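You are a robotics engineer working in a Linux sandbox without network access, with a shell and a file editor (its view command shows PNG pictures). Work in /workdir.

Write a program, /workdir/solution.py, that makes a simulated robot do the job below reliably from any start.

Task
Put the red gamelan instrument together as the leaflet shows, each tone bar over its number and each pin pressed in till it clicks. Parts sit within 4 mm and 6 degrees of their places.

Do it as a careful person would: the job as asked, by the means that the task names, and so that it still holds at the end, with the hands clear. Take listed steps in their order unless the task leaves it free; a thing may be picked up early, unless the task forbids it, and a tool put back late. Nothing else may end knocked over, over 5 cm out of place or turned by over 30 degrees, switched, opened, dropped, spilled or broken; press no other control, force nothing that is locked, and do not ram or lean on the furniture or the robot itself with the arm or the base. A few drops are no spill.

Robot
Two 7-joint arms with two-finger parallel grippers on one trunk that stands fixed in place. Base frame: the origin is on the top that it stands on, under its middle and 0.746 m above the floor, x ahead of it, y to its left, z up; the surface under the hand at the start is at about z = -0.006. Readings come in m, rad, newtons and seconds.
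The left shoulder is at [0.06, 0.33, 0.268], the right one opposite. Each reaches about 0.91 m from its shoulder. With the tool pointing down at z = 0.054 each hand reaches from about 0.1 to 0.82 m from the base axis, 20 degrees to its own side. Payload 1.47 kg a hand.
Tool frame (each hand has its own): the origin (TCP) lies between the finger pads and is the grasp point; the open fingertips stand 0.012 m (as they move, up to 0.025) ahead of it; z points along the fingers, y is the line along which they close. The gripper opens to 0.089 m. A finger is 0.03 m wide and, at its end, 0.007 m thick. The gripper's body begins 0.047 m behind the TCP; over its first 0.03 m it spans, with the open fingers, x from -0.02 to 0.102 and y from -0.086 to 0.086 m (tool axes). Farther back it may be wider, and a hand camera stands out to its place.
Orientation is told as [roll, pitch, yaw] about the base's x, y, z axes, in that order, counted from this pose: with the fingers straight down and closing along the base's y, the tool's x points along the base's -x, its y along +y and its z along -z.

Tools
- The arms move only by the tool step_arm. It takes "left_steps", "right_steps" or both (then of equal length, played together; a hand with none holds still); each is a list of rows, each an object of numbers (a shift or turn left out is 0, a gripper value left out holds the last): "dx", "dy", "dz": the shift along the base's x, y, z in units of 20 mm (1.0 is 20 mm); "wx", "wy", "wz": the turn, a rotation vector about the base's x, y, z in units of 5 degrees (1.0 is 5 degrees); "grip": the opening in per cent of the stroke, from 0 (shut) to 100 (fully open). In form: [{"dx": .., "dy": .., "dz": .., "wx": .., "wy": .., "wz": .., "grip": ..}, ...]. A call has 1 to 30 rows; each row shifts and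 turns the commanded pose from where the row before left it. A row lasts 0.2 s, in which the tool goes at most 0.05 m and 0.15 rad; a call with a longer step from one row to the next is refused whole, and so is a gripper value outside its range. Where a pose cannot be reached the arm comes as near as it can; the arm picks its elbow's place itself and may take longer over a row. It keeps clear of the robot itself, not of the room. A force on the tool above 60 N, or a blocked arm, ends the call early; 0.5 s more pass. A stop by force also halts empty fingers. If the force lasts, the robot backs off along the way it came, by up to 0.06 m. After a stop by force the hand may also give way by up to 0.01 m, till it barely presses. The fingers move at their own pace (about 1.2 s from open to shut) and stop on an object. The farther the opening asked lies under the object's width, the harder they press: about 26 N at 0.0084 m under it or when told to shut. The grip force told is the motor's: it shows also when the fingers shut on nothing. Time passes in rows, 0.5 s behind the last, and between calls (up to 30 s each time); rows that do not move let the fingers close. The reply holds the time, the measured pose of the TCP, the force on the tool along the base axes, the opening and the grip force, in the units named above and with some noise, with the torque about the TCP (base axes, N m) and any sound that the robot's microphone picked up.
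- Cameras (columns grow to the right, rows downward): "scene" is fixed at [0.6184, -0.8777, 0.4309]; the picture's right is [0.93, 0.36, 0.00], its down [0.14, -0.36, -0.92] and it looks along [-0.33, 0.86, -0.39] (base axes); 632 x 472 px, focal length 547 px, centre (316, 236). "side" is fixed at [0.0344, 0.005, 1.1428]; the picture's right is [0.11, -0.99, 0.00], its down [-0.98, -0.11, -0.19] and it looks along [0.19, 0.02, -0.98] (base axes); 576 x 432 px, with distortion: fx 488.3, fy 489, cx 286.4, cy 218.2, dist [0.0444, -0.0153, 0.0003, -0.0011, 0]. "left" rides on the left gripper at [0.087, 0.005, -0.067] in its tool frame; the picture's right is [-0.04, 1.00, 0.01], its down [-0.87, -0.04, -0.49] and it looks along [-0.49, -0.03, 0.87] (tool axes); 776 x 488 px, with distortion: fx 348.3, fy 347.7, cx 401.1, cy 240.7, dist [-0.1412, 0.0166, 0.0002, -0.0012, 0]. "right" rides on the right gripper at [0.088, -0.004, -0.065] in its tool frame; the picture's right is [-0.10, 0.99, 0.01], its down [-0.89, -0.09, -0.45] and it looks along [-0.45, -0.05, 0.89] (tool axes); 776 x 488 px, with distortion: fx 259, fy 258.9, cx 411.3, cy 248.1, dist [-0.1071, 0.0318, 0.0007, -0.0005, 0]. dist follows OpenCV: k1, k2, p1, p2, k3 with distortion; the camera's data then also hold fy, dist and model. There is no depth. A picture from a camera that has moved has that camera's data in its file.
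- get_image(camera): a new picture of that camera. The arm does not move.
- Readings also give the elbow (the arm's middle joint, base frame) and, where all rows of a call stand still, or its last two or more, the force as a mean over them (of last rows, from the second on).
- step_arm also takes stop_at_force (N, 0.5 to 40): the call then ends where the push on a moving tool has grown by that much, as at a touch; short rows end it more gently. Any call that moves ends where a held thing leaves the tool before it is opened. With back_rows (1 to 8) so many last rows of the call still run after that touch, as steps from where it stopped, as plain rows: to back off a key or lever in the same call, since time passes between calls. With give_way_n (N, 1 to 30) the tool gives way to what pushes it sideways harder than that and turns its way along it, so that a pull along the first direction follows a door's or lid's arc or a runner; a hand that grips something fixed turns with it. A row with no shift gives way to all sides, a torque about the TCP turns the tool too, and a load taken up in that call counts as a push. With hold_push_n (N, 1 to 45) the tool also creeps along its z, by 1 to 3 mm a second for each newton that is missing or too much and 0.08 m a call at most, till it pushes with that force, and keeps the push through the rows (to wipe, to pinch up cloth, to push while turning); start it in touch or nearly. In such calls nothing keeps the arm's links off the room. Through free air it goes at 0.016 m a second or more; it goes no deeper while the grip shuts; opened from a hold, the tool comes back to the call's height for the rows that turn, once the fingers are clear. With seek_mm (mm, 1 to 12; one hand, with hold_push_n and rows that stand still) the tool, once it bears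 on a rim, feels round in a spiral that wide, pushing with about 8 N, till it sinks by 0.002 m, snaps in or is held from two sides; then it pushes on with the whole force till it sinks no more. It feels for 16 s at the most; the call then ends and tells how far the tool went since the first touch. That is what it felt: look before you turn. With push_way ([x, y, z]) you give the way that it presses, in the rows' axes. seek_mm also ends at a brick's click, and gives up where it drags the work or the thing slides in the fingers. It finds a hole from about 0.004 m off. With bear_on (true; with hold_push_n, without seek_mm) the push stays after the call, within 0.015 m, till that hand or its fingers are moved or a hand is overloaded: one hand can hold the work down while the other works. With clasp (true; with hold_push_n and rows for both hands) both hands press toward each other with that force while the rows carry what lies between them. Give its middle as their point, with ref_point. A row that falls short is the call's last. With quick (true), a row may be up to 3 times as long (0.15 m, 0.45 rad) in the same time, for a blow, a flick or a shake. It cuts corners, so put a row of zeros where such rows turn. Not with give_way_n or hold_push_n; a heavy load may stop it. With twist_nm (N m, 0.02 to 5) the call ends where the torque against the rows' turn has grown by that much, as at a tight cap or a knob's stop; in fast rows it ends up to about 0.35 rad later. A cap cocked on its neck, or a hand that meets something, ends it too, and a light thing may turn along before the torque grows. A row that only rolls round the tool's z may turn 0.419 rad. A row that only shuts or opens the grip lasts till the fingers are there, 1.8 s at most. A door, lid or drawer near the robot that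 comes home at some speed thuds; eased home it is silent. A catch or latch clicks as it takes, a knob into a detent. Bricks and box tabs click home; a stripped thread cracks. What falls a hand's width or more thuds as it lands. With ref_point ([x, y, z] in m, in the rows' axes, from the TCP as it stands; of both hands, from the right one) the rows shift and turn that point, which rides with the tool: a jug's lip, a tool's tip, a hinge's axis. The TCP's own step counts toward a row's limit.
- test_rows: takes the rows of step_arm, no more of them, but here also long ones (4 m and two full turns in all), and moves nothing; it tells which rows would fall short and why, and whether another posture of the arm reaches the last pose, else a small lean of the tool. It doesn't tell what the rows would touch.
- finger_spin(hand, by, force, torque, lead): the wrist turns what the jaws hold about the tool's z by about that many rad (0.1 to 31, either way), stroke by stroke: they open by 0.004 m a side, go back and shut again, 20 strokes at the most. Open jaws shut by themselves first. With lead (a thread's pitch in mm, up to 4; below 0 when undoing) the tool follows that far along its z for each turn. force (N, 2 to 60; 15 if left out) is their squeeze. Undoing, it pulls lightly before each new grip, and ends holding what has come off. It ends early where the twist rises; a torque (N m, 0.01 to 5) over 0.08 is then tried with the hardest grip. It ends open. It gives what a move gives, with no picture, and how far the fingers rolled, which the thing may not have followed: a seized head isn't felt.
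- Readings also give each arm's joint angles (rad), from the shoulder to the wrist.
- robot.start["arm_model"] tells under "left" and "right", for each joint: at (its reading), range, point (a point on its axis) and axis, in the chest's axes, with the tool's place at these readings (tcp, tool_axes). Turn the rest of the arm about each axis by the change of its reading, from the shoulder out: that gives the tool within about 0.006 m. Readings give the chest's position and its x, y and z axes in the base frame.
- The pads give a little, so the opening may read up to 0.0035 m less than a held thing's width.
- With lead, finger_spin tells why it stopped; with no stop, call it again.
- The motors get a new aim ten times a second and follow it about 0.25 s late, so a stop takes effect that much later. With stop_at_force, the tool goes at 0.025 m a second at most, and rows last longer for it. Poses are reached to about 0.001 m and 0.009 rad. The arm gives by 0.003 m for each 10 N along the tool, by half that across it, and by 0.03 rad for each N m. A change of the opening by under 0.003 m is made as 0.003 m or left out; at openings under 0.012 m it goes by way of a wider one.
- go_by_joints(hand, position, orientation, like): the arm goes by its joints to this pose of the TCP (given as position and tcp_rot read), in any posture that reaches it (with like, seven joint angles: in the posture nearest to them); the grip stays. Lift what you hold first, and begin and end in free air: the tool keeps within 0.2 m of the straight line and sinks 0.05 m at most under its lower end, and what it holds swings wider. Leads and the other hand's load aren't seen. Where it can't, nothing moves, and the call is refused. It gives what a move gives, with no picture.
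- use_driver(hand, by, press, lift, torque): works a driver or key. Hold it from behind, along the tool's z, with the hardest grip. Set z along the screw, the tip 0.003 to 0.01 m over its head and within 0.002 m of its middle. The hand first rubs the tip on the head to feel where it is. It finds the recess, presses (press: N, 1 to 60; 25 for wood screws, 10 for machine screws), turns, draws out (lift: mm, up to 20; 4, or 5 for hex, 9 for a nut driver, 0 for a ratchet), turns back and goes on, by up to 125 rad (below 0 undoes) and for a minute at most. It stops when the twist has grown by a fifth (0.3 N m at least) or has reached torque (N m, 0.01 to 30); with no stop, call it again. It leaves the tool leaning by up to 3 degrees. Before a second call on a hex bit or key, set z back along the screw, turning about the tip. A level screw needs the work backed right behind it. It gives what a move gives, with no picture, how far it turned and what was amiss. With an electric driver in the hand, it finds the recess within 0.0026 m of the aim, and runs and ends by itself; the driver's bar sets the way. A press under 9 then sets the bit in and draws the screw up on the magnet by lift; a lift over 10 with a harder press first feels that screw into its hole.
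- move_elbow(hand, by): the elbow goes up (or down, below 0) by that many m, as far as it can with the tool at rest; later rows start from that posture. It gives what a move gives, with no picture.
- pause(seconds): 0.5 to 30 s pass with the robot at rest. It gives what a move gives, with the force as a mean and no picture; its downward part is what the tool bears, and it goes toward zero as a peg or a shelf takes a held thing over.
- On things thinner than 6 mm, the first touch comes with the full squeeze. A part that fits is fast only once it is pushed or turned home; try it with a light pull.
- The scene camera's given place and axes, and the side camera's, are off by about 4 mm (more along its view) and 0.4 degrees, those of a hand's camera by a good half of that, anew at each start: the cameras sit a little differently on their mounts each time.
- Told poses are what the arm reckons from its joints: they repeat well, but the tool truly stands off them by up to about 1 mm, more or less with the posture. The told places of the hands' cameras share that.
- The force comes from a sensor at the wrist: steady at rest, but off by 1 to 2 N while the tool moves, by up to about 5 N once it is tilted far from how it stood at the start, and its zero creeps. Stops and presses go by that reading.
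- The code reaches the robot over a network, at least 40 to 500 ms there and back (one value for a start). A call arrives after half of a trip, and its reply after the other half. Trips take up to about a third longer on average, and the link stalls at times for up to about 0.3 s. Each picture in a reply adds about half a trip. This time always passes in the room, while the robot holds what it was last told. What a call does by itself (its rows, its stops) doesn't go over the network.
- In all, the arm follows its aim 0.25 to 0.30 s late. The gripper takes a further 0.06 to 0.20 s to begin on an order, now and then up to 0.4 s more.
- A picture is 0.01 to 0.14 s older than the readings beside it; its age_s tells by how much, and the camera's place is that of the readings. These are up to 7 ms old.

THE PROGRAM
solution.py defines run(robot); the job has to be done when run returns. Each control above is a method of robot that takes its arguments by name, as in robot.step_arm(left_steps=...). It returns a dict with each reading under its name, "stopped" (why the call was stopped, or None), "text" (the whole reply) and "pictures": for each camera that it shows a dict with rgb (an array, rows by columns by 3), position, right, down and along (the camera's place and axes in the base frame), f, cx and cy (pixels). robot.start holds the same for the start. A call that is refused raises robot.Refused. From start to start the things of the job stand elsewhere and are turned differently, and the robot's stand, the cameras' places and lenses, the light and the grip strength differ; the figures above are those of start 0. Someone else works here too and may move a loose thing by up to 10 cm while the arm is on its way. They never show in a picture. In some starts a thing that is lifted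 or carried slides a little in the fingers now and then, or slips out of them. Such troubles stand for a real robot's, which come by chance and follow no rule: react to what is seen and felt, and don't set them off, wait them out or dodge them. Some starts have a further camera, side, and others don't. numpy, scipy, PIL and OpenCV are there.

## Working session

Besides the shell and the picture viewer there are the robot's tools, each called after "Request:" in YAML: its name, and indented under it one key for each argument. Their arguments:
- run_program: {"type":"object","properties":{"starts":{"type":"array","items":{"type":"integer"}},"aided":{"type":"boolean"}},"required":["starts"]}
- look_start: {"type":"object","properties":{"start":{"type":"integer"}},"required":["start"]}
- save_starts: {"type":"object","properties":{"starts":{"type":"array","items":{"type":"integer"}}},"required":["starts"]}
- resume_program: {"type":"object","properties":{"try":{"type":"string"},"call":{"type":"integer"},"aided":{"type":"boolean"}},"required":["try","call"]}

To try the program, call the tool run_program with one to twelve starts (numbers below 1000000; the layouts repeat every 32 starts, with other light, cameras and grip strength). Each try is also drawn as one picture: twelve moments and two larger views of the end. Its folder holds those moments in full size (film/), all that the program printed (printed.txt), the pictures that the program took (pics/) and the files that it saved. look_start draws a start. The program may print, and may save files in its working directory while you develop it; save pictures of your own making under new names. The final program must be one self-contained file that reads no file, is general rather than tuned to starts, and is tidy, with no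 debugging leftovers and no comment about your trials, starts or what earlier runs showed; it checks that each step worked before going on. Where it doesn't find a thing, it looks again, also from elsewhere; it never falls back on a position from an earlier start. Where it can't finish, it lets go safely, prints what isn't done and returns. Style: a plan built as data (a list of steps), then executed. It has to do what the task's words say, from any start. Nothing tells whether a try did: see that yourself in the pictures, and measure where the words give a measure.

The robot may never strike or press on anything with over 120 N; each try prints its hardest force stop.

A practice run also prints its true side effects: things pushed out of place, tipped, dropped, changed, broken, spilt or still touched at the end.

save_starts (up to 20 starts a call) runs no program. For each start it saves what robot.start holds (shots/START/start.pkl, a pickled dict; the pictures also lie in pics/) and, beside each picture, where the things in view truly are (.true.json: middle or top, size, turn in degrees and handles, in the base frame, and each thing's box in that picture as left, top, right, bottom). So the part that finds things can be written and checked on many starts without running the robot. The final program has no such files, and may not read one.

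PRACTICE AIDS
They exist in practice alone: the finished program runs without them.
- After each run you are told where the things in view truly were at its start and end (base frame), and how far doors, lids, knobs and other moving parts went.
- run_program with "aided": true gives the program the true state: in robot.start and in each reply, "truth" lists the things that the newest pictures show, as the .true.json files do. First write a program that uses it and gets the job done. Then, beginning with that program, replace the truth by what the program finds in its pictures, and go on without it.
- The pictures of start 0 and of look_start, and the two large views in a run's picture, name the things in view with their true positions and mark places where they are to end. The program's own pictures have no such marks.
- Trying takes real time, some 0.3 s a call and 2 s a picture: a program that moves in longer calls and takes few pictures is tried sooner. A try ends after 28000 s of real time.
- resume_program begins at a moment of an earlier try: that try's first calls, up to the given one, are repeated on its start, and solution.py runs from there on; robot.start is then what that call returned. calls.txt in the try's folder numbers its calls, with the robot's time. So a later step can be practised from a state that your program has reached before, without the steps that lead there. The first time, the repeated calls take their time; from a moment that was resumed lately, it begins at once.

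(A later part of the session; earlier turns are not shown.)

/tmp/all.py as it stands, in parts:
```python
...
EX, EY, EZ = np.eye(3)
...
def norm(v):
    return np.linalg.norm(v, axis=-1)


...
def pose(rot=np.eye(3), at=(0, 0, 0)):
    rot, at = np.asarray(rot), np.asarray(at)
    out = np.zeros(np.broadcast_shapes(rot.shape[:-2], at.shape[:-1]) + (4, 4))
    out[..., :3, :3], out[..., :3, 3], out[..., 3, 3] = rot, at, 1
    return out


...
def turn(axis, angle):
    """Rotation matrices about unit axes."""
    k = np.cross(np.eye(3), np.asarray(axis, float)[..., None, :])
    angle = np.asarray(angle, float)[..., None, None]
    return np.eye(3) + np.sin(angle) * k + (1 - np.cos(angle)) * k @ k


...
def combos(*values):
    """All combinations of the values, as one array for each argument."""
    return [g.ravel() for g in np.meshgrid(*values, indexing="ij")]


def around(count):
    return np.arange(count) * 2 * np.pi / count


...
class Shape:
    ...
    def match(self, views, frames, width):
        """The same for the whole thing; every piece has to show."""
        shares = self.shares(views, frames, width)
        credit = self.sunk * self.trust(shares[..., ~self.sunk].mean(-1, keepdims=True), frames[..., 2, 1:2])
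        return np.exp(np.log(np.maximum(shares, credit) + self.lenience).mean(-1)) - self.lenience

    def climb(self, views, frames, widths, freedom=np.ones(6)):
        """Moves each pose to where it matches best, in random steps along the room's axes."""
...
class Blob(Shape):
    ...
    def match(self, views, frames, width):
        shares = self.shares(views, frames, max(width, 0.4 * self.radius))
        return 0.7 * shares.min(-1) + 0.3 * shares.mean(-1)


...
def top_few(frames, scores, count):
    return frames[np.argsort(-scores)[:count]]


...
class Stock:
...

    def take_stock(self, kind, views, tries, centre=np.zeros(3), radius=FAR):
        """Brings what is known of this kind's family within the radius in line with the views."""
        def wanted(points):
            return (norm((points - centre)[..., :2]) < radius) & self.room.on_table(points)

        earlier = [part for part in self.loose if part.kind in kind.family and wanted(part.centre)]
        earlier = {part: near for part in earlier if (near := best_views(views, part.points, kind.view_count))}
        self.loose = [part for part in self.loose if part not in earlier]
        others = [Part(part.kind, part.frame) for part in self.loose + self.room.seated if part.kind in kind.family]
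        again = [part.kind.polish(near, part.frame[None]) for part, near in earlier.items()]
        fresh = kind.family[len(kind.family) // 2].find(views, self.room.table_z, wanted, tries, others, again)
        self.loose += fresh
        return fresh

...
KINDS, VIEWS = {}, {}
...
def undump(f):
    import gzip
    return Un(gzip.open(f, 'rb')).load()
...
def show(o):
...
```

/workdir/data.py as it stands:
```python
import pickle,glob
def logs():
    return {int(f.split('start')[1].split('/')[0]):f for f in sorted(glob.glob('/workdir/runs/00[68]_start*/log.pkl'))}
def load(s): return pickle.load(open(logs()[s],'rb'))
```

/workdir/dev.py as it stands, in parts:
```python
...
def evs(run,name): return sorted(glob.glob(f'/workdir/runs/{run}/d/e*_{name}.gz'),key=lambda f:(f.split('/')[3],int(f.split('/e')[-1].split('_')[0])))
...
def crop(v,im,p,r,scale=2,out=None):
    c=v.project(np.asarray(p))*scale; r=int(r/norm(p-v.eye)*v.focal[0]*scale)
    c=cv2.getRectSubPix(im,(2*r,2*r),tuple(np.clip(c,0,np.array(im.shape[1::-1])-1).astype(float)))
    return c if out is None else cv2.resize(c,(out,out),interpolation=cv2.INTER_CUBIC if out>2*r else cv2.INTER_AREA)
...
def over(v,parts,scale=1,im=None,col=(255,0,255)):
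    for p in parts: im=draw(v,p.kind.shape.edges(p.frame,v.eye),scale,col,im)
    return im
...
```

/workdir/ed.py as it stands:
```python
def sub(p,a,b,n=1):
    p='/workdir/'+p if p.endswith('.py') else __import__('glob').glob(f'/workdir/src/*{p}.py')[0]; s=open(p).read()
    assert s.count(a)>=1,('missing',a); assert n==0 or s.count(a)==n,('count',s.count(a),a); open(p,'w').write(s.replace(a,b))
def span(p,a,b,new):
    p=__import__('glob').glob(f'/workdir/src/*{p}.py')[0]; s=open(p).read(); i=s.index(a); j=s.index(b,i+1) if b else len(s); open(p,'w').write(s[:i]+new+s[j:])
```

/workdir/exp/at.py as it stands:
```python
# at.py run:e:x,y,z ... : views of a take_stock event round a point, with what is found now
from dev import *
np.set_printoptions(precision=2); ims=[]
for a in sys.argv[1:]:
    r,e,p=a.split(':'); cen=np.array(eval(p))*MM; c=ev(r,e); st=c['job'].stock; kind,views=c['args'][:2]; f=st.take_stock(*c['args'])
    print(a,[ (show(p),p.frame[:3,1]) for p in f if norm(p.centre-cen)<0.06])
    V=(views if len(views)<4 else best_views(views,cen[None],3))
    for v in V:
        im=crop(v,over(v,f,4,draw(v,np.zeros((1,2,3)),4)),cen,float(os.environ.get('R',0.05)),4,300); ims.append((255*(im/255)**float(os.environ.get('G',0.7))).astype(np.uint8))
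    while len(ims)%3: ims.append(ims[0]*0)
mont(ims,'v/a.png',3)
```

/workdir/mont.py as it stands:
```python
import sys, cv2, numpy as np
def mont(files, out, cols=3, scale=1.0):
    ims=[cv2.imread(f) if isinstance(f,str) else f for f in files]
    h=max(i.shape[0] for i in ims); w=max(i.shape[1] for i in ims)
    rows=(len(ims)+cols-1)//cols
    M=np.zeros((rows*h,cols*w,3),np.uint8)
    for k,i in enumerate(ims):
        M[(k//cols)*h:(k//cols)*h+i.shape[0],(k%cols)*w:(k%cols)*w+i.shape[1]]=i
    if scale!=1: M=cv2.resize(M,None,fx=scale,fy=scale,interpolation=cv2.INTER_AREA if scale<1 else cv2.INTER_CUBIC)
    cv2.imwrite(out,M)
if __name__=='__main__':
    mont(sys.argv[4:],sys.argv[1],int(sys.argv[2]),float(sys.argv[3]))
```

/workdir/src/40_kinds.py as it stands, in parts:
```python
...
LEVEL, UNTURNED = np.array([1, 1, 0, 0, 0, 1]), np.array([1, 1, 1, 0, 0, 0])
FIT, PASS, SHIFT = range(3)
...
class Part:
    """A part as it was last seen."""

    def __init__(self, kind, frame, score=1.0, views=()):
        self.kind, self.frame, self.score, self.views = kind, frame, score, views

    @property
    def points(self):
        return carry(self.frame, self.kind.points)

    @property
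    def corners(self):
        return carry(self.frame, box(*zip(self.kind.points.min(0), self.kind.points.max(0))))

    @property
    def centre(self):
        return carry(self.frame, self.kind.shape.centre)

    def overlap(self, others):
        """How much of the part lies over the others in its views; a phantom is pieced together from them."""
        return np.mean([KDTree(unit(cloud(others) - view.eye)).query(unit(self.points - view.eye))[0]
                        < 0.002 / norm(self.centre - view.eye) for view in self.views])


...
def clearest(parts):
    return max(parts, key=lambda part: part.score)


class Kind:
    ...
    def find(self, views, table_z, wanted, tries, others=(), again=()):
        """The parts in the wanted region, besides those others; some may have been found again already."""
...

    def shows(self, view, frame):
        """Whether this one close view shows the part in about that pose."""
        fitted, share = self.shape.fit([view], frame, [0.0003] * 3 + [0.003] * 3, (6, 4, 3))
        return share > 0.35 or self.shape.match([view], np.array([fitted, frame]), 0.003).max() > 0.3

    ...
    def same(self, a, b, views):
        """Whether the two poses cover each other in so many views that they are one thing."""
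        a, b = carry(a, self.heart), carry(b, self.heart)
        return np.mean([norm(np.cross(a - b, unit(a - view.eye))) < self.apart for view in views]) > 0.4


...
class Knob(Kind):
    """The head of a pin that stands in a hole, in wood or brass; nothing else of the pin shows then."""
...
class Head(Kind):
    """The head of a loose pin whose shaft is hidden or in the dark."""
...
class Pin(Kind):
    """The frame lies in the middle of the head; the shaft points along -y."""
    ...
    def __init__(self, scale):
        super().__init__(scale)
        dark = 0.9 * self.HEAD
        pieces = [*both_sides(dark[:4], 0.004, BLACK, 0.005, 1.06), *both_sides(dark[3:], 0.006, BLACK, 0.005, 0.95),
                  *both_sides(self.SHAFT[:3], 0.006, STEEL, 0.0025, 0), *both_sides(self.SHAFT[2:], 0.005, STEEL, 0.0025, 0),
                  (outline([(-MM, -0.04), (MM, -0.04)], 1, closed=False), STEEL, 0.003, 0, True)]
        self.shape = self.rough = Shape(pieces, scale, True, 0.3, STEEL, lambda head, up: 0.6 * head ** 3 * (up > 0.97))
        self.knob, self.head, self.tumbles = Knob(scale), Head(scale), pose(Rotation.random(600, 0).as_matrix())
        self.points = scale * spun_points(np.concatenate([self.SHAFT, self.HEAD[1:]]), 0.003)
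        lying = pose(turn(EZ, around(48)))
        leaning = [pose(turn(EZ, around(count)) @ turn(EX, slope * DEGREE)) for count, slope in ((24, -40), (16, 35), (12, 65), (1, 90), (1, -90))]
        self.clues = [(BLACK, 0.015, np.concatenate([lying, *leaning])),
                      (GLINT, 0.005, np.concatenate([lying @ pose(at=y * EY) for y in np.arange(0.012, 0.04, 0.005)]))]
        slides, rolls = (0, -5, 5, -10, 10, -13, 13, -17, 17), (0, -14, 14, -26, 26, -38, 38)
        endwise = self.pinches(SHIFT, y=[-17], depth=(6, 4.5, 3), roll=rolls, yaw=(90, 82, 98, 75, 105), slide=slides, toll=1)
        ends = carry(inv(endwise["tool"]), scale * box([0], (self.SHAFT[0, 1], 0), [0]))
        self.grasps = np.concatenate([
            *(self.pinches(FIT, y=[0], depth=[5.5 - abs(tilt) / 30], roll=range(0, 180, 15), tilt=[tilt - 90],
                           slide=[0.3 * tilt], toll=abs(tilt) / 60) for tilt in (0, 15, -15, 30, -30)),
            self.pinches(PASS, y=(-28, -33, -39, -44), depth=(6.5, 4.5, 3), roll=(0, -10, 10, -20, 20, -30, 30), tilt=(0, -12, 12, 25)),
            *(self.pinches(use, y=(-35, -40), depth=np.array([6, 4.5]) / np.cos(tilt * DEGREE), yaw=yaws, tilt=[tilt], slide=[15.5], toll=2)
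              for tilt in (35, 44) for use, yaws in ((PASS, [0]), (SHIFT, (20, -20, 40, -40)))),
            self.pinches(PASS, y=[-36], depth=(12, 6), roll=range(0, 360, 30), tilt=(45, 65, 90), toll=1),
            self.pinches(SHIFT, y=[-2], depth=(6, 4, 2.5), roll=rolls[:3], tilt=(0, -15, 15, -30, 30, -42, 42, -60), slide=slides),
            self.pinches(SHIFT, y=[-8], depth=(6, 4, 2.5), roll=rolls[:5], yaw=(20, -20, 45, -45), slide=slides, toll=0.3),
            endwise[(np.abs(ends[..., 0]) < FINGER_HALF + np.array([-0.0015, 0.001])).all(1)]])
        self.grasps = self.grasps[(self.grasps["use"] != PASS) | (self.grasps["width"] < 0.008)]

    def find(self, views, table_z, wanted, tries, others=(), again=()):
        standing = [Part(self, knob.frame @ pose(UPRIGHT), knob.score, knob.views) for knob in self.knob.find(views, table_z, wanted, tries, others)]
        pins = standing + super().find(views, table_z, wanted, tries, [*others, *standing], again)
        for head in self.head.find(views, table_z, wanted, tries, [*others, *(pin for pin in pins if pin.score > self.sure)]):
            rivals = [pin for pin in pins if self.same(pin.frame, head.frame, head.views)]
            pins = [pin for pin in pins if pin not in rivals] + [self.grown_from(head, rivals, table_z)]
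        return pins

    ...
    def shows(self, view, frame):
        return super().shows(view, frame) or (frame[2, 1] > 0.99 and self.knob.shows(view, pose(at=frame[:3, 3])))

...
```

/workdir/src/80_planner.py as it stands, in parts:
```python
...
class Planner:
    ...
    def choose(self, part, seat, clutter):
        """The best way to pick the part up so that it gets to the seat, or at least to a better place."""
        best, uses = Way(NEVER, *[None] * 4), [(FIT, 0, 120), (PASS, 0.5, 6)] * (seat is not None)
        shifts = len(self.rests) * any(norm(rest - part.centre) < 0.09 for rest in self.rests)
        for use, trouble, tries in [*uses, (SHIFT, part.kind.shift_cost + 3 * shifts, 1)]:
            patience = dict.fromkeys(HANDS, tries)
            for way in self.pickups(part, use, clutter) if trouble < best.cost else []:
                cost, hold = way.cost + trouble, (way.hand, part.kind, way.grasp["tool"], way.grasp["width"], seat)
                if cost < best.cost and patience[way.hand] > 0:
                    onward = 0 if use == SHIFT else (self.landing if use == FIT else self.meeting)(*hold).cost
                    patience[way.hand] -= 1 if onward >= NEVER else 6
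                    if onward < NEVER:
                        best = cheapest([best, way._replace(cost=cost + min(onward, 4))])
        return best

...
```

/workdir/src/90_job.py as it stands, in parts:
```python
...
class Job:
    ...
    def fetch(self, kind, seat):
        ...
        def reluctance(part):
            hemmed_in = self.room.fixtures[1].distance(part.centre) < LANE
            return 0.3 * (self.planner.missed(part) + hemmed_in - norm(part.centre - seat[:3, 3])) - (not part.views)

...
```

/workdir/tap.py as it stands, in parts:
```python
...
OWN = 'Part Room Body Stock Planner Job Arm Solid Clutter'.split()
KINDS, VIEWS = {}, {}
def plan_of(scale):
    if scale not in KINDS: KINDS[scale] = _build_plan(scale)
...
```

View /workdir/v/a.png

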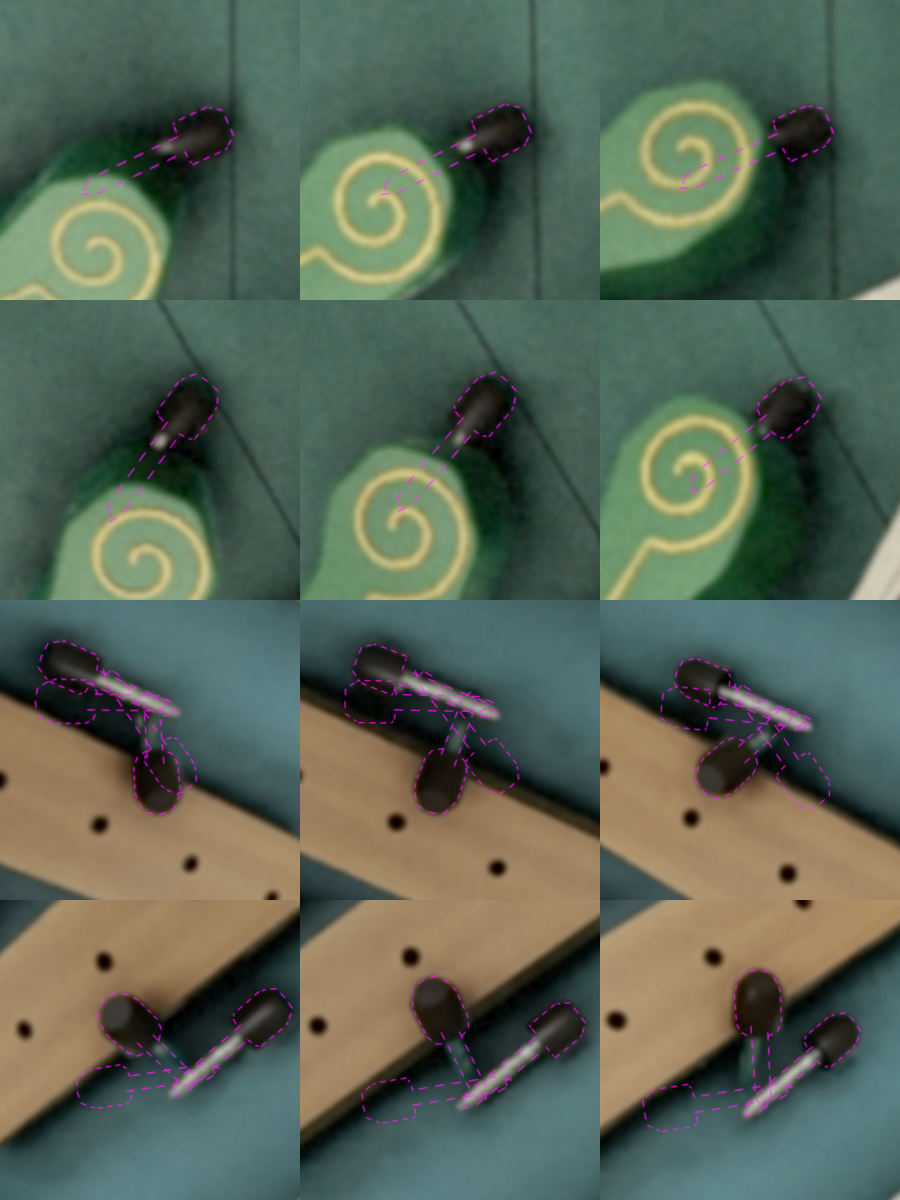

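```bash
cd /workdir && cat > exp/hd3.py <<'EOF'
from dev import *
np.set_printoptions(precision=0)
G_=[]; _g=Pin.grown_from
def g(s,h,r,t):
    p=_g(s,h,r,t); G_.append((p,h,max([x.score for x in r],default=0))); return p
Pin.grown_from=g
ims=[]; runs=sys.argv[1].split(','); stride=int(sys.argv[2]); T=[]
for r in runs:
  for f in evs(r,'take_stock')[::stride]:
    VIEWS.clear(); c=undump(f); kind,views=c['args'][:2]
    if kind.name!='pin': continue
    G_.clear(); t=time.time(); c['job'].stock.take_stock(*c['args']); T.append(time.time()-t)
    for p,h,old in G_:
        if p.score>0.5:
            print(r,f.split('/')[-1].split('_')[0],len(views),show(p),f'head {h.score:.2f} old {old:.2f} {T[-1]:.1f}s')
            v=h.views[0]; im=crop(v,over(v,[p],3),p.centre,0.04,3,150); cv2.putText(im,f'{r[-2:]} {p.score:.2f} {old:.2f} x{len(views)}',(2,12),0,0.4,(0,255,255)); ims.append(im)
print(len(T),np.percentile(T,[50,90,100]))
mont(ims[:64],sys.argv[3],8)
EOF
(./py exp/hd3.py 026_start64,026_start65,026_start66,026_start67,026_start68,026_start69 1 v/a.png > /tmp/o1 2>&1 &) ; ./py exp/hd3.py 026_start70,026_start71,026_start73,026_start74,026_start77,026_start91 1 v/b.png > /tmp/o2 2>&1; sleep 45; cat /tmp/o1 /tmp/o2
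```

```text
Still running in the background as job /tmp/bash_jobs.1000/bf7a71c733a3 (pid 12723).
```

```bash
cd /workdir && cat /tmp/o1 /tmp/o2 | sed 's/026_start//' | cut -c1-90; pgrep -f hd3
```

```text
64 e2 14 <pin [410.  68.   2.] 0.60> head 0.58 old 0.55 19.4s
64 e2 14 <pin [412.  45.  -1.] 0.52> head 0.56 old 0.00 19.4s
64 e79 3 <pin [496. -70.  -1.] 0.55> head 0.61 old 0.00 2.5s
64 e99 3 <pin [410.  33.   3.] 0.52> head 0.58 old 0.00 3.1s
64 e99 3 <pin [408.  72.   1.] 0.53> head 0.53 old 0.00 3.1s
64 e99 3 <pin [413. 101.  -0.] 0.62> head 0.47 old 0.00 3.1s
64 e102 3 <pin [407.  75.   3.] 0.55> head 0.59 old 0.00 3.0s
64 e102 3 <pin [414. 100.   5.] 0.60> head 0.46 old 0.00 3.0s
64 e113 3 <pin [-23. 315.   2.] 0.51> head 0.55 old 0.40 2.1s
64 e141 3 <pin [561. 338.   2.] 0.54> head 0.60 old 0.43 1.9s
64 e142 3 <pin [561. 342.   9.] 0.54> head 0.62 old 0.37 1.9s
64 e150 3 <pin [563. 339.   7.] 0.54> head 0.58 old 0.42 2.0s
64 e184 16 <pin [ 407. -204.   20.] 0.51> head 0.46 old 0.00 25.8s
66 e2 14 <pin [ 408. -230.   33.] 0.53> head 0.49 old 0.00 20.1s
66 e2 14 <pin [405. -89.   5.] 0.59> head 0.45 old 0.00 20.1s
66 e111 3 <pin [ 404. -231.    7.] 0.52> head 0.47 old 0.00 2.1s
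67 e70 3 <pin [ 220. -138.   17.] 0.59> head 0.56 old 0.51 2.8s
136 [ 2. 16. 27.]
74 e2 14 <pin [517. -22.  21.] 0.53> head 0.63 old 0.37 14.5s
74 e66 3 <pin [521. -20.  34.] 0.52> head 0.59 old 0.00 2.8s
74 e80 3 <pin [518. -20.  24.] 0.55> head 0.61 old 0.00 2.9s
74 e85 3 <pin [515. -31.  22.] 0.56> head 0.56 old 0.00 2.6s
74 e85 3 <pin [520. -15.   5.] 0.61> head 0.51 old 0.00 2.6s
74 e102 3 <pin [515. -32.  22.] 0.65> head 0.66 old 0.00 2.4s
74 e102 3 <pin [520. -15.   8.] 0.52> head 0.48 old 0.00 2.4s
74 e107 3 <pin [514. -29.  23.] 0.56> head 0.59 old 0.00 2.1s
74 e121 3 <pin [505. -28.  19.] 0.56> head 0.73 old 0.00 1.7s
74 e124 3 <pin [498. -25.  51.] 0.57> head 0.71 old 0.00 2.2s
74 e131 16 <pin [505.  -8.  26.] 0.56> head 0.69 old 0.36 16.7s
74 e137 16 <pin [505.  -9.  25.] 0.53> head 0.69 old 0.00 20.7s
74 e148 16 <pin [499. -29.  53.] 0.51> head 0.70 old 0.00 23.0s
74 e153 3 <pin [498. -25.  50.] 0.58> head 0.81 old 0.00 3.7s
77 e2 14 <pin [ 425. -102.   35.] 0.61> head 0.74 old 0.00 16.0s
77 e2 14 <pin [419. -68.   3.] 0.56> head 0.56 old 0.00 16.0s
77 e91 3 <pin [438. -91.  18.] 0.65> head 0.79 old 0.45 2.4s
77 e97 3 <pin [ 436. -107.   24.] 0.71> head 0.88 old 0.48 2.4s
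140 [ 2. 14. 25.]
```

```bash
cd /workdir && python3 -c "
import cv2,numpy as np
a,b=cv2.imread('v/a.png'),cv2.imread('v/b.png'); c=np.vstack([a,b]); cv2.imwrite('v/c.png',(255*(c/255)**0.75).astype('uint8'))"
```

```text
(no output)
```

View /workdir/v/c.png

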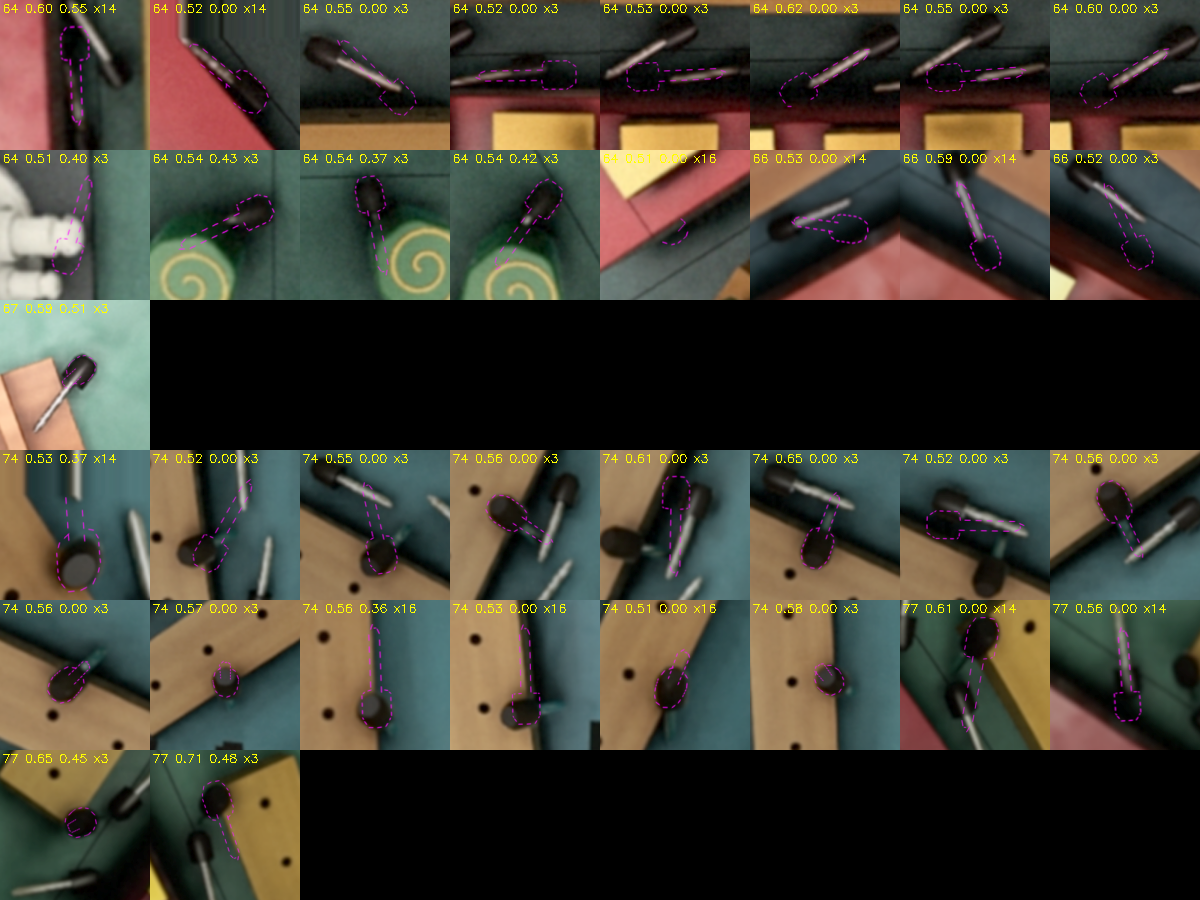

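```bash
cd /workdir && ./py exp/at.py 026_start74:124:505,-30,30 026_start74:153:505,-30,30 026_start74:121:505,-30,30 026_start77:97:436,-100,24
```

```text
026_start74:124:505,-30,30 [('<pin [497.57 -24.56  50.52] 0.57>', array([ 0.3 , -0.16, -0.94]))]
026_start74:153:505,-30,30 [('<pin [498.02 -24.9   50.49] 0.58>', array([ 0.25, -0.12, -0.96]))]
026_start74:121:505,-30,30 [('<pin [504.76 -27.59  18.95] 0.56>', array([-0.18,  0.06,  0.98]))]
026_start77:97:436,-100,24 [('<pin [ 414.35 -133.03    0.23] 0.91>', array([ 0.26,  0.96, -0.  ])), ('<pin [ 413.94 -138.88    9.42] 0.44>', array([-0.89, -0.46, -0.  ])), ('<pin [ 436.29 -107.22   23.8 ] 0.71>', array([0.12, 0.92, 0.36]))]
```

View /workdir/v/a.png

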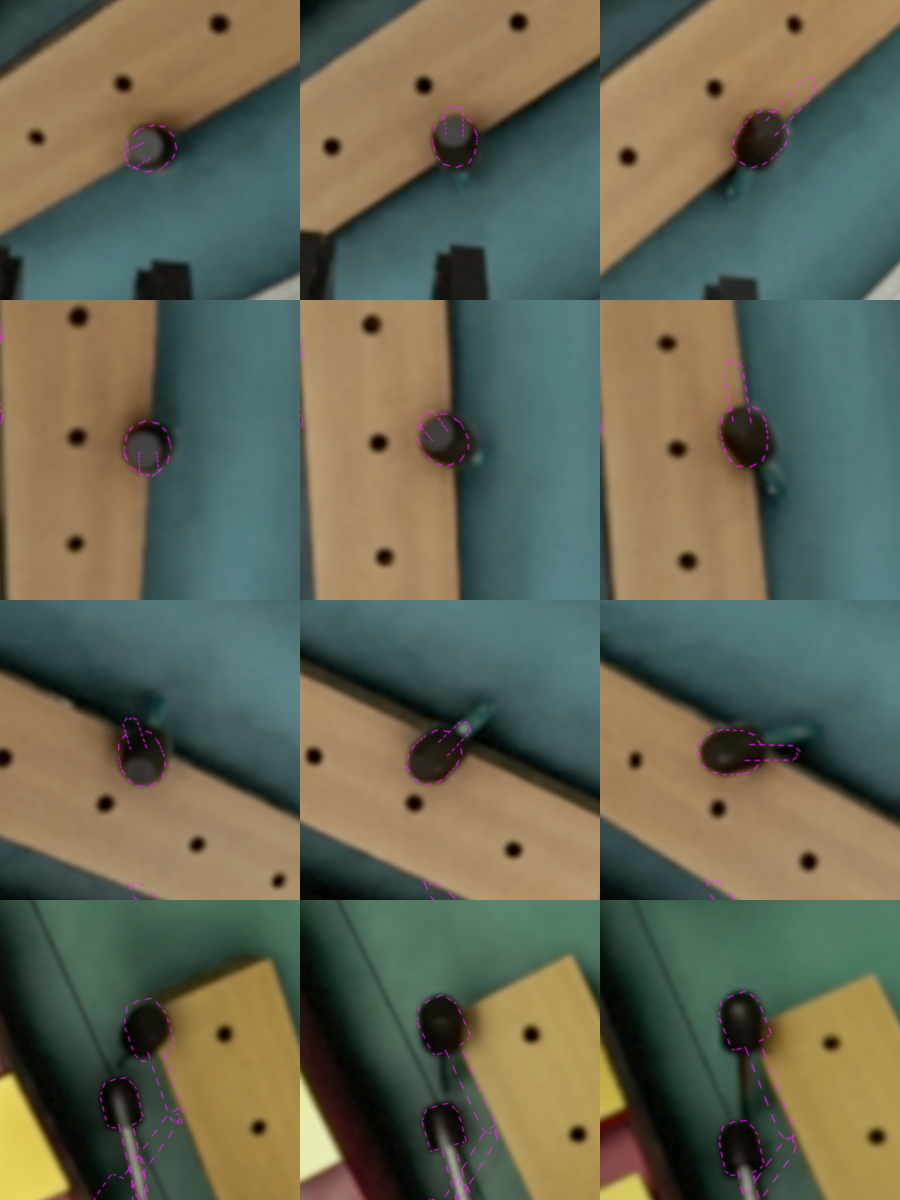

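```bash
cd /workdir && cat > /tmp/e.py <<'EOF'
from ed import *
span('kinds','''        for head in self.head.find(''','''    def shows(self, view, frame):
        return super().shows(view, frame) or (frame''','''        sure = [*others, *(pin for pin in pins if pin.score > self.sure)]
        for head in self.head.find(views, table_z, wanted, tries, sure):
            grown = self.grown_from(head, table_z)
            rivals = [pin for pin in pins if self.same(pin.frame, head.frame, head.views)]
            if grown.overlap(sure) < 0.3:
                pins = [pin for pin in pins if pin not in rivals] + [clearest([grown, *rivals])]
        return pins

    def grown_from(self, head, table_z):
        """The likeliest pin with this head and with its tip as low as it can be; a clear head counts in its favour."""
        slope = np.arcsin(np.clip((head.centre[2] - table_z - 0.002) / (-self.SHAFT[0, 1] * self.scale), 0, 1))
        yaws, slopes = combos(around(72), slope - np.array([0, 0.07, 0.14]))
        frames = head.frame @ pose(turn(EZ, yaws) @ turn(EX, slopes))
        frames = top_few(frames, self.shape.match(head.views, frames, self.slack), 8)
        frames, scores = self.shape.climb(head.views, frames, [0.002] * 4, UNTURNED)
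        return Part(self, frames[scores.argmax()], (scores.max() + head.score) / 2 + 0.03, head.views)

''')
sub('kinds','''self.knob, self.head, self.tumbles = Knob(scale), Head(scale), pose(Rotation.random(600, 0).as_matrix())''','''self.knob, self.head = Knob(scale), Head(scale)''')
EOF
PYTHONPATH=. python3 /tmp/e.py; ./py exp/at.py 026_start74:124:505,-30,30 026_start74:153:505,-30,30 026_start74:121:505,-30,30 026_start77:97:436,-100,24 026_start64:150:560,339,0
```

```text
026_start74:124:505,-30,30 [('<pin [507.22 -36.43  22.35] 0.56>', array([-0.24,  0.51,  0.83]))]
026_start74:153:505,-30,30 [('<pin [506.14 -13.85  23.  ] 0.64>', array([-0.17, -0.62,  0.77]))]
026_start74:121:505,-30,30 [('<pin [504.73 -39.    22.  ] 0.57>', array([-0.11,  0.63,  0.77]))]
026_start77:97:436,-100,24 [('<pin [ 414.35 -133.03    0.23] 0.91>', array([ 0.26,  0.96, -0.  ])), ('<pin [ 413.94 -138.88    9.42] 0.44>', array([-0.89, -0.46, -0.  ])), ('<pin [ 436.54 -102.19   17.14] 0.75>', array([0.  , 0.63, 0.78]))]
026_start64:150:560,339,0 [('<pin [561.93 340.21   1.55] 0.53>', array([ 0.94,  0.34, -0.03]))]
```

View /workdir/v/a.png

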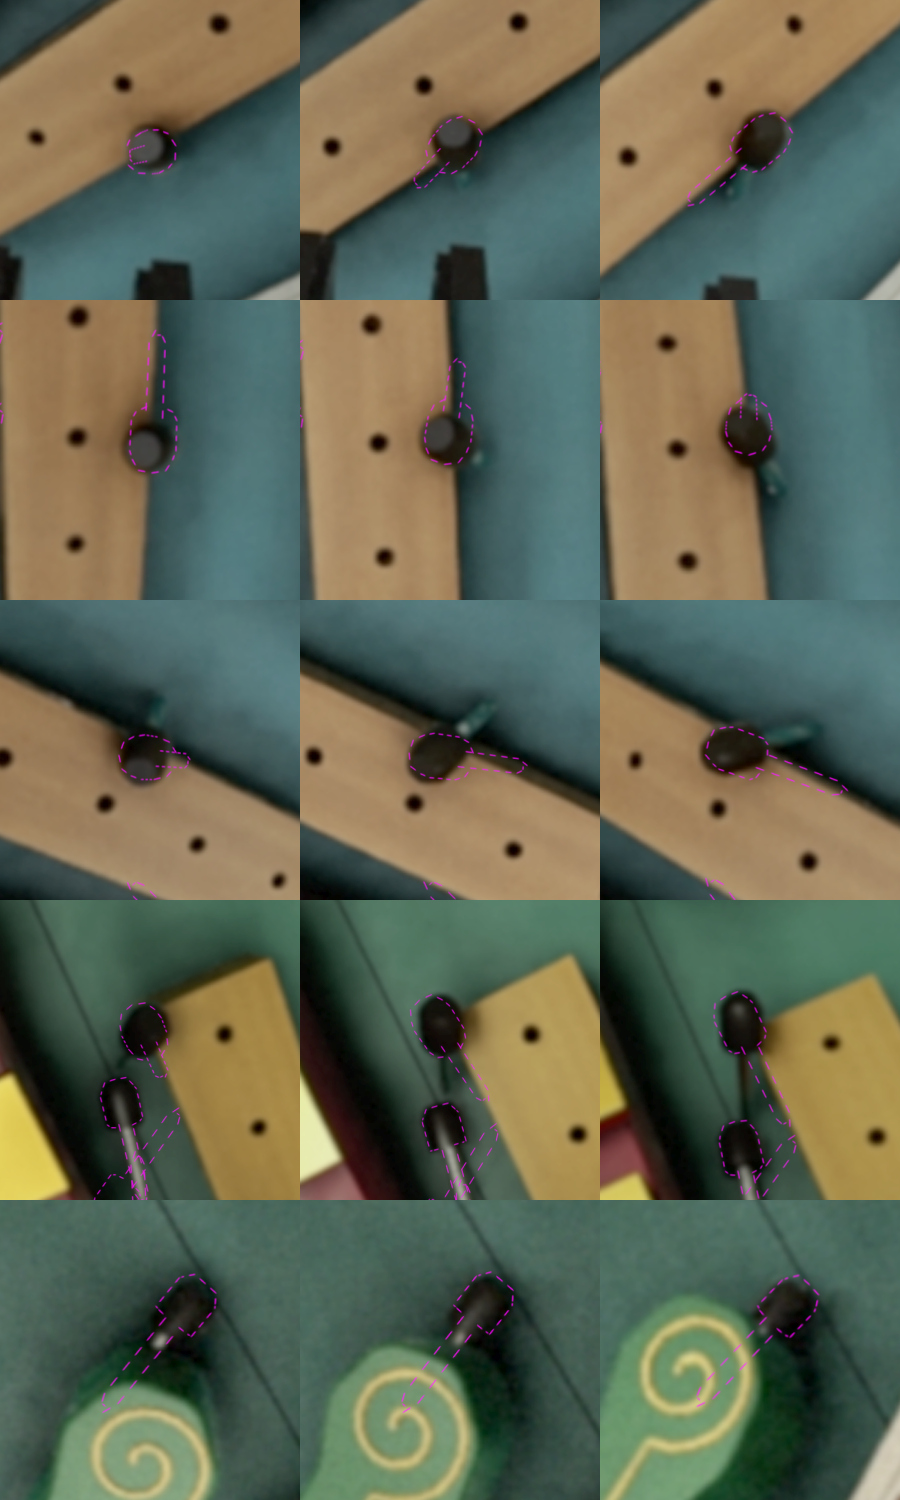

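```bash
cd /workdir && cat > /tmp/e.py <<'EOF'
from ed import *
sub('kinds','''    """A part as it was last seen."""

    def __init__(self, kind, frame, score=1.0, views=()):
        self.kind, self.frame, self.score, self.views = kind, frame, score, views
''','''    """A part as it was last seen; of a vague one, only the place is known."""

    def __init__(self, kind, frame, score=1.0, views=(), vague=False):
        self.kind, self.frame, self.score, self.views, self.vague = kind, frame, score, views, vague
''')
sub('kinds','''(scores.max() + head.score) / 2 + 0.03, head.views)''','''(scores.max() + head.score) / 2 + 0.03, head.views, vague=True)''')
sub('planner','''(PASS, 0.5, 6)] * (seat is not None)''','''(PASS, 0.5, 6)] * (seat is not None and not part.vague)''')
sub('job','''norm(part.centre - seat[:3, 3])) - (not part.views)''','''norm(part.centre - seat[:3, 3])) + part.vague - (not part.views)''')
sub('tap.py','''KINDS, VIEWS = {}, {}''','''KINDS, VIEWS = {}, {}
Part.vague = False''')
EOF
PYTHONPATH=. python3 /tmp/e.py; cat src/10_arm.py; grep -n "def on_table" -A12 src/50_room.py; grep -n "\.rgb\|\.log\b" src/*.py | cut -c1-170
```

```text
# --------------------------------------------------------------------------
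# The robot's body
# --------------------------------------------------------------------------

TOOL_DOWN = np.diag([-1.0, 1.0, -1.0])
STROKE = 0.089
FINGER_HALF = 0.0155
MAST = np.array([[0.01, 0, z, 0.052] for z in (0.015, 0.05)] + [[x, 0, 0.1, 0.032] for x in (-0.07, -0.025, 0.02, 0.055)]
                + [[0.002 - 0.28 * h, 0, 0.13 + h, 0.028] for h in np.arange(0, 0.9, 0.04)])


def tip_reach(opening):
    """How far the fingertips stand ahead of the TCP; the fingers swing on 55 mm links."""
    return np.sqrt(0.055 ** 2 - (opening / 2 - 0.009) ** 2) - 0.0299


def hand_boxes(opening, margin):
    """Convex pieces of the fingers and the palm, in the tool frame."""
    half, tip, wide = opening / 2, tip_reach(opening), (-FINGER_HALF - margin, FINGER_HALF + margin)
    root = box(wide, (half - margin, half + 0.013 + 2 * margin), [tip - 0.04])
    finger = np.concatenate([root, box(wide, (half - margin, half + 0.008 + margin), [tip + margin])])
    link = np.concatenate([root, box(wide, (0, 0.06 + 0.6 * half + margin), (-0.042 - 0.3 * half, -0.075))])
    return [finger, link, finger * [1, -1, 1], link * [1, -1, 1], box((-0.027, 0.038), (-0.056, 0.056), (-0.044, -0.15))]


def hand_points(openings):
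    """Points on the fingers, the palm and the camera for each opening, in the tool frame."""
    half, tip = openings[:, None] / 2, tip_reach(openings)[:, None]
    out, back = np.array([(0, 0), (3, 0), (6, 0), (6, 7), (12, 13), (12, 21), (12, 30), (13, 39)]).T * MM
    share = np.linspace(0.2, 1, 5)
    y = np.c_[half + out, (1 - share) * (half + 0.013) + share * (0.058 + 0.68 * half)]
    z = np.c_[tip - back, (1 - share) * (tip - 0.039) + share * (-0.041 - 0.45 * half)]
    sides = [np.stack([np.full_like(y, x), side * y, z], -1) for x in np.linspace(-1, 1, 5) * FINGER_HALF for side in (1, -1)]
    palm = np.concatenate([box((-0.025, 0.005, 0.035), np.linspace(-0.053, 0.053, 5), [-0.046]),
                           box((0.075, 0.114), (-0.022, 0.022), [-0.066]), box([-0.058], (-0.018, 0.018), [-0.084])])
    return np.concatenate(sides + [np.broadcast_to(palm, (len(y),) + palm.shape)], 1)


def finger_clearance(points, openings):
    """How far the fingers and their links keep from points in the tool frame, and how far short they would land on them."""
    out, back = np.abs(points[..., 1]) - openings[:, None] / 2, tip_reach(openings)[:, None] - points[..., 2]
    thickness = np.interp(back, (0.007, 0.013), (0.006, 0.012)) + np.maximum(back - 0.039, 0) * (1.55 - 9 * openings[:, None])
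    beyond = np.stack([np.abs(points[..., 0]) - FINGER_HALF, np.maximum(-out, out - thickness), np.maximum(-back, back - 0.07)], -1)
    short = np.minimum(back - out * (out > 0.006), 0.014).max(-1, where=beyond.max(-1) < -MM, initial=0)
    return (norm(np.maximum(beyond, 0)) + np.minimum(beyond.max(-1), 0)).min(-1, initial=FAR), short


def hand_balls(opening):
    """Balls (x, y, z, radius) that cover the hand, in the tool frame; the first six are the fingers'."""
    half = opening / 2
    pairs = [(0, half + 0.005, tip_reach(opening) - 0.012, 0.019), (0, half + 0.018, -0.022, 0.023),
             (0, 0.042 + 0.66 * half, -0.052, 0.02), (0.005, 0.025, -0.075, 0.037), (0, 0.015, -0.125, 0.042)]
    single = [(0, 0, -0.18, 0.05), (-0.042, 0, -0.103, 0.027), (0.094, 0, -0.083, 0.025), (0.06, 0, -0.11, 0.018)]
    return np.array([(x, side * y, z, r) for x, y, z, r in pairs for side in (1, -1)] + single)


def place_balls(frames, balls):
    centres = carry(frames, balls[:, :3])
    return np.concatenate([centres, np.broadcast_to(balls[:, 3:], centres.shape[:-1] + (1,))], -1)


def ball_gap(a, b):
    """The least gap between two sets of balls."""
    a, b = a[..., :, None, :], b[..., None, :, :]
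    return (norm(a[..., :3] - b[..., :3]) - a[..., 3] - b[..., 3]).min((-1, -2))


class Arm:
    """Kinematics and bulk of one arm. Postures come in stacks of shape (n, 7)."""

    def __init__(self, name, start):
        model, chest = start["arm_model"][name], np.array(start["chest position"])
        self.at, self.range = np.array(model["at"]), np.array(model["range"])
        self.points, self.axes = np.array(model["point"]) + chest, unit(model["axis"])
        tool_axes = np.array(model["tool_axes"])
        self.tool = pose(axes(tool_axes[2], tool_axes[0]), np.array(model["tcp"]) + chest)
        self.sense = np.sign(self.axes[0, 2])
        self.shoulder = self.points[0]
        self.column = np.array([[*self.shoulder[:2], z, 0.056] for z in np.arange(0, 0.29, 0.04)])
        plate, flange = box((-0.077, 0.077), (-0.067, 0.067), (-0.03, 0.001)), circle(0.064, 16) + [0.014 * EZ, 0 * EZ]
        self.foot = [Solid(corners.reshape(-1, 3) + [*self.shoulder[:2], 0]) for corners in (plate, flange)]
        self.berth = np.concatenate([self.column, [[*self.shoulder, 0.125]]])

    def chain(self, q):
        """The tool's pose, and each joint's point and axis."""
        link, points, joint_axes = np.tile(np.eye(4), (len(q), 1, 1)), [], []
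        for point, axis, angle in zip(self.points, self.axes, (q - self.at).T):
            points.append(carry(link, point))
            joint_axes.append(link[:, :3, :3] @ axis)
            rot = turn(axis, angle)
            link = link @ pose(rot, point - rot @ point)
        return link @ self.tool, np.stack(points, 1), np.stack(joint_axes, 1)

    def solve(self, goals, seed=None):
        """Elbow-up postures for the tool poses, and which of them are good."""
        if seed is None:
            wrist = carry(goals, -0.25 * EZ) - self.shoulder
            q = np.tile([0, -0.1, 0, 2.0, 0, 1.1, 0], (len(goals), 1)).astype(float)
            q[:, 0] = self.sense * np.arctan2(wrist[:, 1], wrist[:, 0])
        else:
            q = np.array(np.broadcast_to(seed, (len(goals), 7)))
        moving, todo = [0, 1, 3, 4, 5], np.arange(len(q))
        for _ in range(30):
            tool, points, joint_axes = self.chain(q[todo])
            tcp, z = tool[:, None, :3, 3], tool[:, None, :3, 2]
            error = np.concatenate([goals[todo, :3, 3] - tcp[:, 0], 0.3 * (goals[todo, :3, 2] - z[:, 0])], 1)
            jac = np.concatenate([np.cross(joint_axes, tcp - points), 0.3 * np.cross(joint_axes, z)], 2)[:, moving]
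            step = np.linalg.solve(jac @ jac.transpose(0, 2, 1) + 1e-4 * np.eye(5), jac @ error[..., None])[..., 0]
            q[np.ix_(todo, moving)] += step / np.maximum(1, np.abs(step).max(1, keepdims=True) / 0.35)
            q[:, :6] = np.clip(q[:, :6], self.range[:6, 0] + 0.03, self.range[:6, 1] - 0.03)
            todo = todo[norm(error) > 2e-4]
            if not len(todo):
                break
        tool, _, joint_axes = self.chain(q)
        have, want = tool[:, :3, 0], goals[:, :3, 0]
        q[:, 6] += np.arctan2(np.sum(np.cross(have, want) * joint_axes[:, 6], 1), np.sum(have * want, 1))
        if seed is None:
            q[:, 6] = (q[:, 6] + np.pi) % (2 * np.pi) - np.pi
        good = (np.abs(q[:, 6]) < self.range[6, 1] - 0.12) & (q[:, 3] > 0.55)
        good &= (np.abs(q[:, 5]) > 0.3) | (np.abs(q[:, 4]) < 0.2)
        good[todo] = False
        return q, good

    def outreach(self, q):
        """How far the wrist stands out from the first joint's axis; near that axis, a pose leaves the posture open."""
        return np.sum((self.chain(q)[1][:, 4] - self.shoulder) * heading(self.sense * q[:, 0]), 1)

    def link_balls(self, q):
        """Balls that cover the links; the first five are the upper arm's."""
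        _, p, a = self.chain(q)
        upper, fore = p[:, 2] - p[:, 1], self.sense * a[:, 4]
        balls = [(p[:, 1] + 0.06 * a[:, 1], 0.06), (p[:, 1] + 0.2 * upper + 0.065 * a[:, 1], 0.055),
                 (p[:, 1] + 0.4 * upper + 0.03 * a[:, 1], 0.075), (p[:, 1] + 0.62 * upper, 0.055),
                 (p[:, 1] + 0.82 * upper - 0.015 * a[:, 3], 0.055), (p[:, 3], 0.06), (p[:, 3] - 0.06 * a[:, 3], 0.055),
                 (p[:, 4] - 0.26 * fore - 0.04 * a[:, 3], 0.065), (p[:, 4] - 0.18 * fore, 0.05),
                 (p[:, 4] - 0.1 * fore - 0.02 * a[:, 5], 0.06), (p[:, 4], 0.055), (p[:, 4] - 0.045 * a[:, 5], 0.05),
                 (p[:, 6] - 0.09 * self.sense * a[:, 6], 0.055)]
        return np.stack([np.c_[centre, np.full(len(q), radius)] for centre, radius in balls], 1)


62:    def on_table(self, points, margin=0.0):
63-        return (np.abs(carry(inv(self.table), points)[..., :2]) < np.array(TABLE_HALF) - margin).all(-1)
64-
65-    def find_trough(self, views):
66-        frames = level_poses(np.arange(0.2, 0.46, 0.025), np.arange(-0.33, 0.34, 0.03), 0.05, np.arange(-122, -57, 8))
67-        rough = locate(TROUGH_TOP, views, frames, 0.025)
68-        scales, x, z = combos(np.arange(0.88, 1.13, 0.02), np.arange(-0.028, 0.029, 0.004), (-0.007, 0, 0.007))
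69-        frames = rough @ pose(at=np.c_[x, 0 * x, z])
70-        best = TROUGH.match(views, frames @ pose(scales[:, None, None] * np.eye(3)), 0.005).argmax()
71-        self.trough, self.scale = frames[best], scales[best]
72-        self.fit_trough(views)
73-
74-    def fit_trough(self, views):
src/20_view.py:21:        self.rgb = cv2.GaussianBlur(picture["rgb"].astype(np.float32), (0, 0), 0.6)
src/20_view.py:22:        self.log = np.log(self.rgb + 12)
src/20_view.py:23:        self.size = np.array(self.rgb.shape[1::-1])
src/20_view.py:38:        self.log = np.log(self.rgb * np.float32(gains) + 12)
src/20_view.py:78:        return pick(self.log, self.project(points))
src/20_view.py:107:    profile = np.sqrt(pick(view.rgb, ends.mean(1)[:, None] + steps[:, None] * normal[:, None]) + 20)
src/25_shape.py:64:            inside = pick(view.log, middle - outward * np.minimum(width, self.depth)[:, None])
src/25_shape.py:65:            contrast = ((inside - pick(view.log, middle + outward * width)) * self.paint.tint).sum(-1)
src/25_shape.py:75:        return np.exp(np.log(np.maximum(shares, credit) + self.lenience).mean(-1)) - self.lenience
src/40_kinds.py:45:    value = view.log @ paint.tint.astype(np.float32)
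src/40_kinds.py:47:    response = cv2.GaussianBlur(np.clip(response, 0, 0.8) * paint.suits(view.log), (0, 0), 0.6 * sigma)
src/50_room.py:143:        warmth = cover + view.log @ np.float32(RED - (GREEN + BLUE) / 2)
```

```bash
cd /workdir && n=$(grep -n 'stopped' runs/026_start69/log.txt | head -1 | cut -d: -f1); sed -n "$((n-22)),$((n+6))p" runs/026_start69/log.txt | cut -c1-260; grep -c REFUSED runs/02[456]_start*/log.txt | tr '\n' ' '
```

```text
[110 259s] trough_drift   -> [ 1.1 -0.7 -0.   0.   0.  -0. ] (0.0s)
[111 262s]    . r st [ 0.4 -0.8 -8.5] stop_at_f=4.0 p [335.7 236.7 108.8] F [-0.1  0.2 -3.9] w 37.4
[112 264s]    . r st [  0.7  -0.2 -12.9] stop_at_f=4.0 p [337.1 236.4  95.7] F [ 0.2 -0.3 -3.9] w 37.4
[113 267s]    . r st [  0.    0.  -15.5] stop_at_f=4 p [337.2 236.5  85.3] F [ 0.2  0.3 -2.6] w 37.4 TOUCH
[114 268s]    . r st [0 0 0] p [337.2 236.5  85.4] F [ 0.   0.  -0.1] w 46.6
[115 271s]    . r st [ 0.2 -0.2 35. ] stop_at_f=20 p [336.9 236.7 120.6] F [-0.1  0.3 -0.1] w 46.6
[116 272s]    . r st [ 0.   0.  59.5] p [336.8 236.5 179.8] F [ 0.   0.3 -0.7] w 46.6
[117 272s] trough_drift   -> [ 0.4 -0.5  0.   0.   0.  -0. ] (0.0s)
[117 272s] seen_near   -> [ 0.3  0.9 -0.  -0.   0.  -0.1] (0.0s)
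[117 272s] sits e25 lay tone bar 3 over its number -> True (0.1s)
[117 272s] >> carry_out e26 lay tone bar 4 over its number
[118 276s]    . l go  p [232.  580.7 217.9] F [ 0.2 -0.1 -0.2] w 46.6
[120 279s]    . l st [-84.5  -3.  -32.8] p [148.2 577.4 185.5] F [ 0.2 -0.1 -0.5] w 46.6
[122 281s]    . l st [-50.3  -4.2 -10.7] p [ 97.1 573.4 175.1] F [ 0.  -0.1 -0.7] w 46.6
[123 281s] take_stock e27 tone bar 4 0.07 -> <tone bar 4 [222.7 553.2  22.9] 0.93> (1.5s)
[123 281s] choose e28 <tone bar 4 [222.7 553.2  22.9] 0.93> -> Way(1.0 left use 0 c 0.0 w 37 o 49) (0.6s)
[123 281s] >> pick_up e29 <tone bar 4 [222.7 553.2  22.9] 0.93> Way(1.0 left use 0 c 0.0 w 37 o 49)
[124 287s]    . l go  p [222.6 552.5 180. ] F [ 0.3  0.1 -0.5] w 46.6
[125 288s]    . l st [0 0 0] p [222.5 552.5 179.9] F [ 0.2  0.1 -0.5] w 50.0
[126 293s]    . l st [  0.2   0.7 -87.2] stop_at_f=6.0 p [222.7 552.8  93.6] F [ 0.4  0.1 -0.6] w 50.0
[128 297s]    . l st [ -0.    0.4 -50.9] stop_at_f=4.0 p [222.5 552.7  43.2] F [ 0.3  0.1 -0.4] w 50.0
[129 299s]    . l st [0 0 0] p [223.4 552.9  43.8] F [0.6 0.2 0. ] w 37.4
[130 301s]    . l st [ 0.  0. 30.] stop_at_f=40 p [223.  552.9  73.2] F [ 0.4  0.2 -0.5] w 4.8 stopped: stopped in row 6 (left hand): the held thing left the tool; the commanded pose is now the measured one
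[130 301s] !! pick_up e29 the tone bar 4 slipped
[130 301s] !! carry_out e26 the tone bar 4 slipped
[131 302s]    . l st [0 0 0] p [222.9 552.8  73. ] F [ 0.3  0.  -0.6] w 0.0
[132 304s]    . l st [  0.    0.  107.1] p [222.9 552.8 180.6] F [ 0.   0.1 -0.4] w 0.0
[132 304s] >> carry_out e30 lay tone bar 4 over its number
[133 307s]    . l go  p [223.3 580.8 209.6] F [ 0.3 -0.2 -0.4] w 0.0
runs/024_start38/log.txt:0 runs/024_start40/log.txt:1 runs/024_start43/log.txt:0 runs/024_start44/log.txt:1 runs/024_start45/log.txt:0 runs/024_start57/log.txt:2 runs/024_start58/log.txt:1 runs/024_start59/log.txt:0 runs/025_start48/log.txt:1 runs/025_start52/log.txt:2 runs/025_start53/log.txt:1 runs/025_start55/log.txt:2 runs/026_start64/log.txt:0 runs/026_start65/log.txt:2 runs/026_start66/log.txt:0 runs/026_start67/log.txt:0 runs/026_start68/log.txt:0 runs/026_start69/log.txt:1 runs/026_start70/log.txt:0 runs/026_start71/log.txt:0 runs/026_start73/log.txt:3 runs/026_start74/log.txt:3 runs/026_start77/log.txt:1 runs/026_start91/log.txt:2 
```

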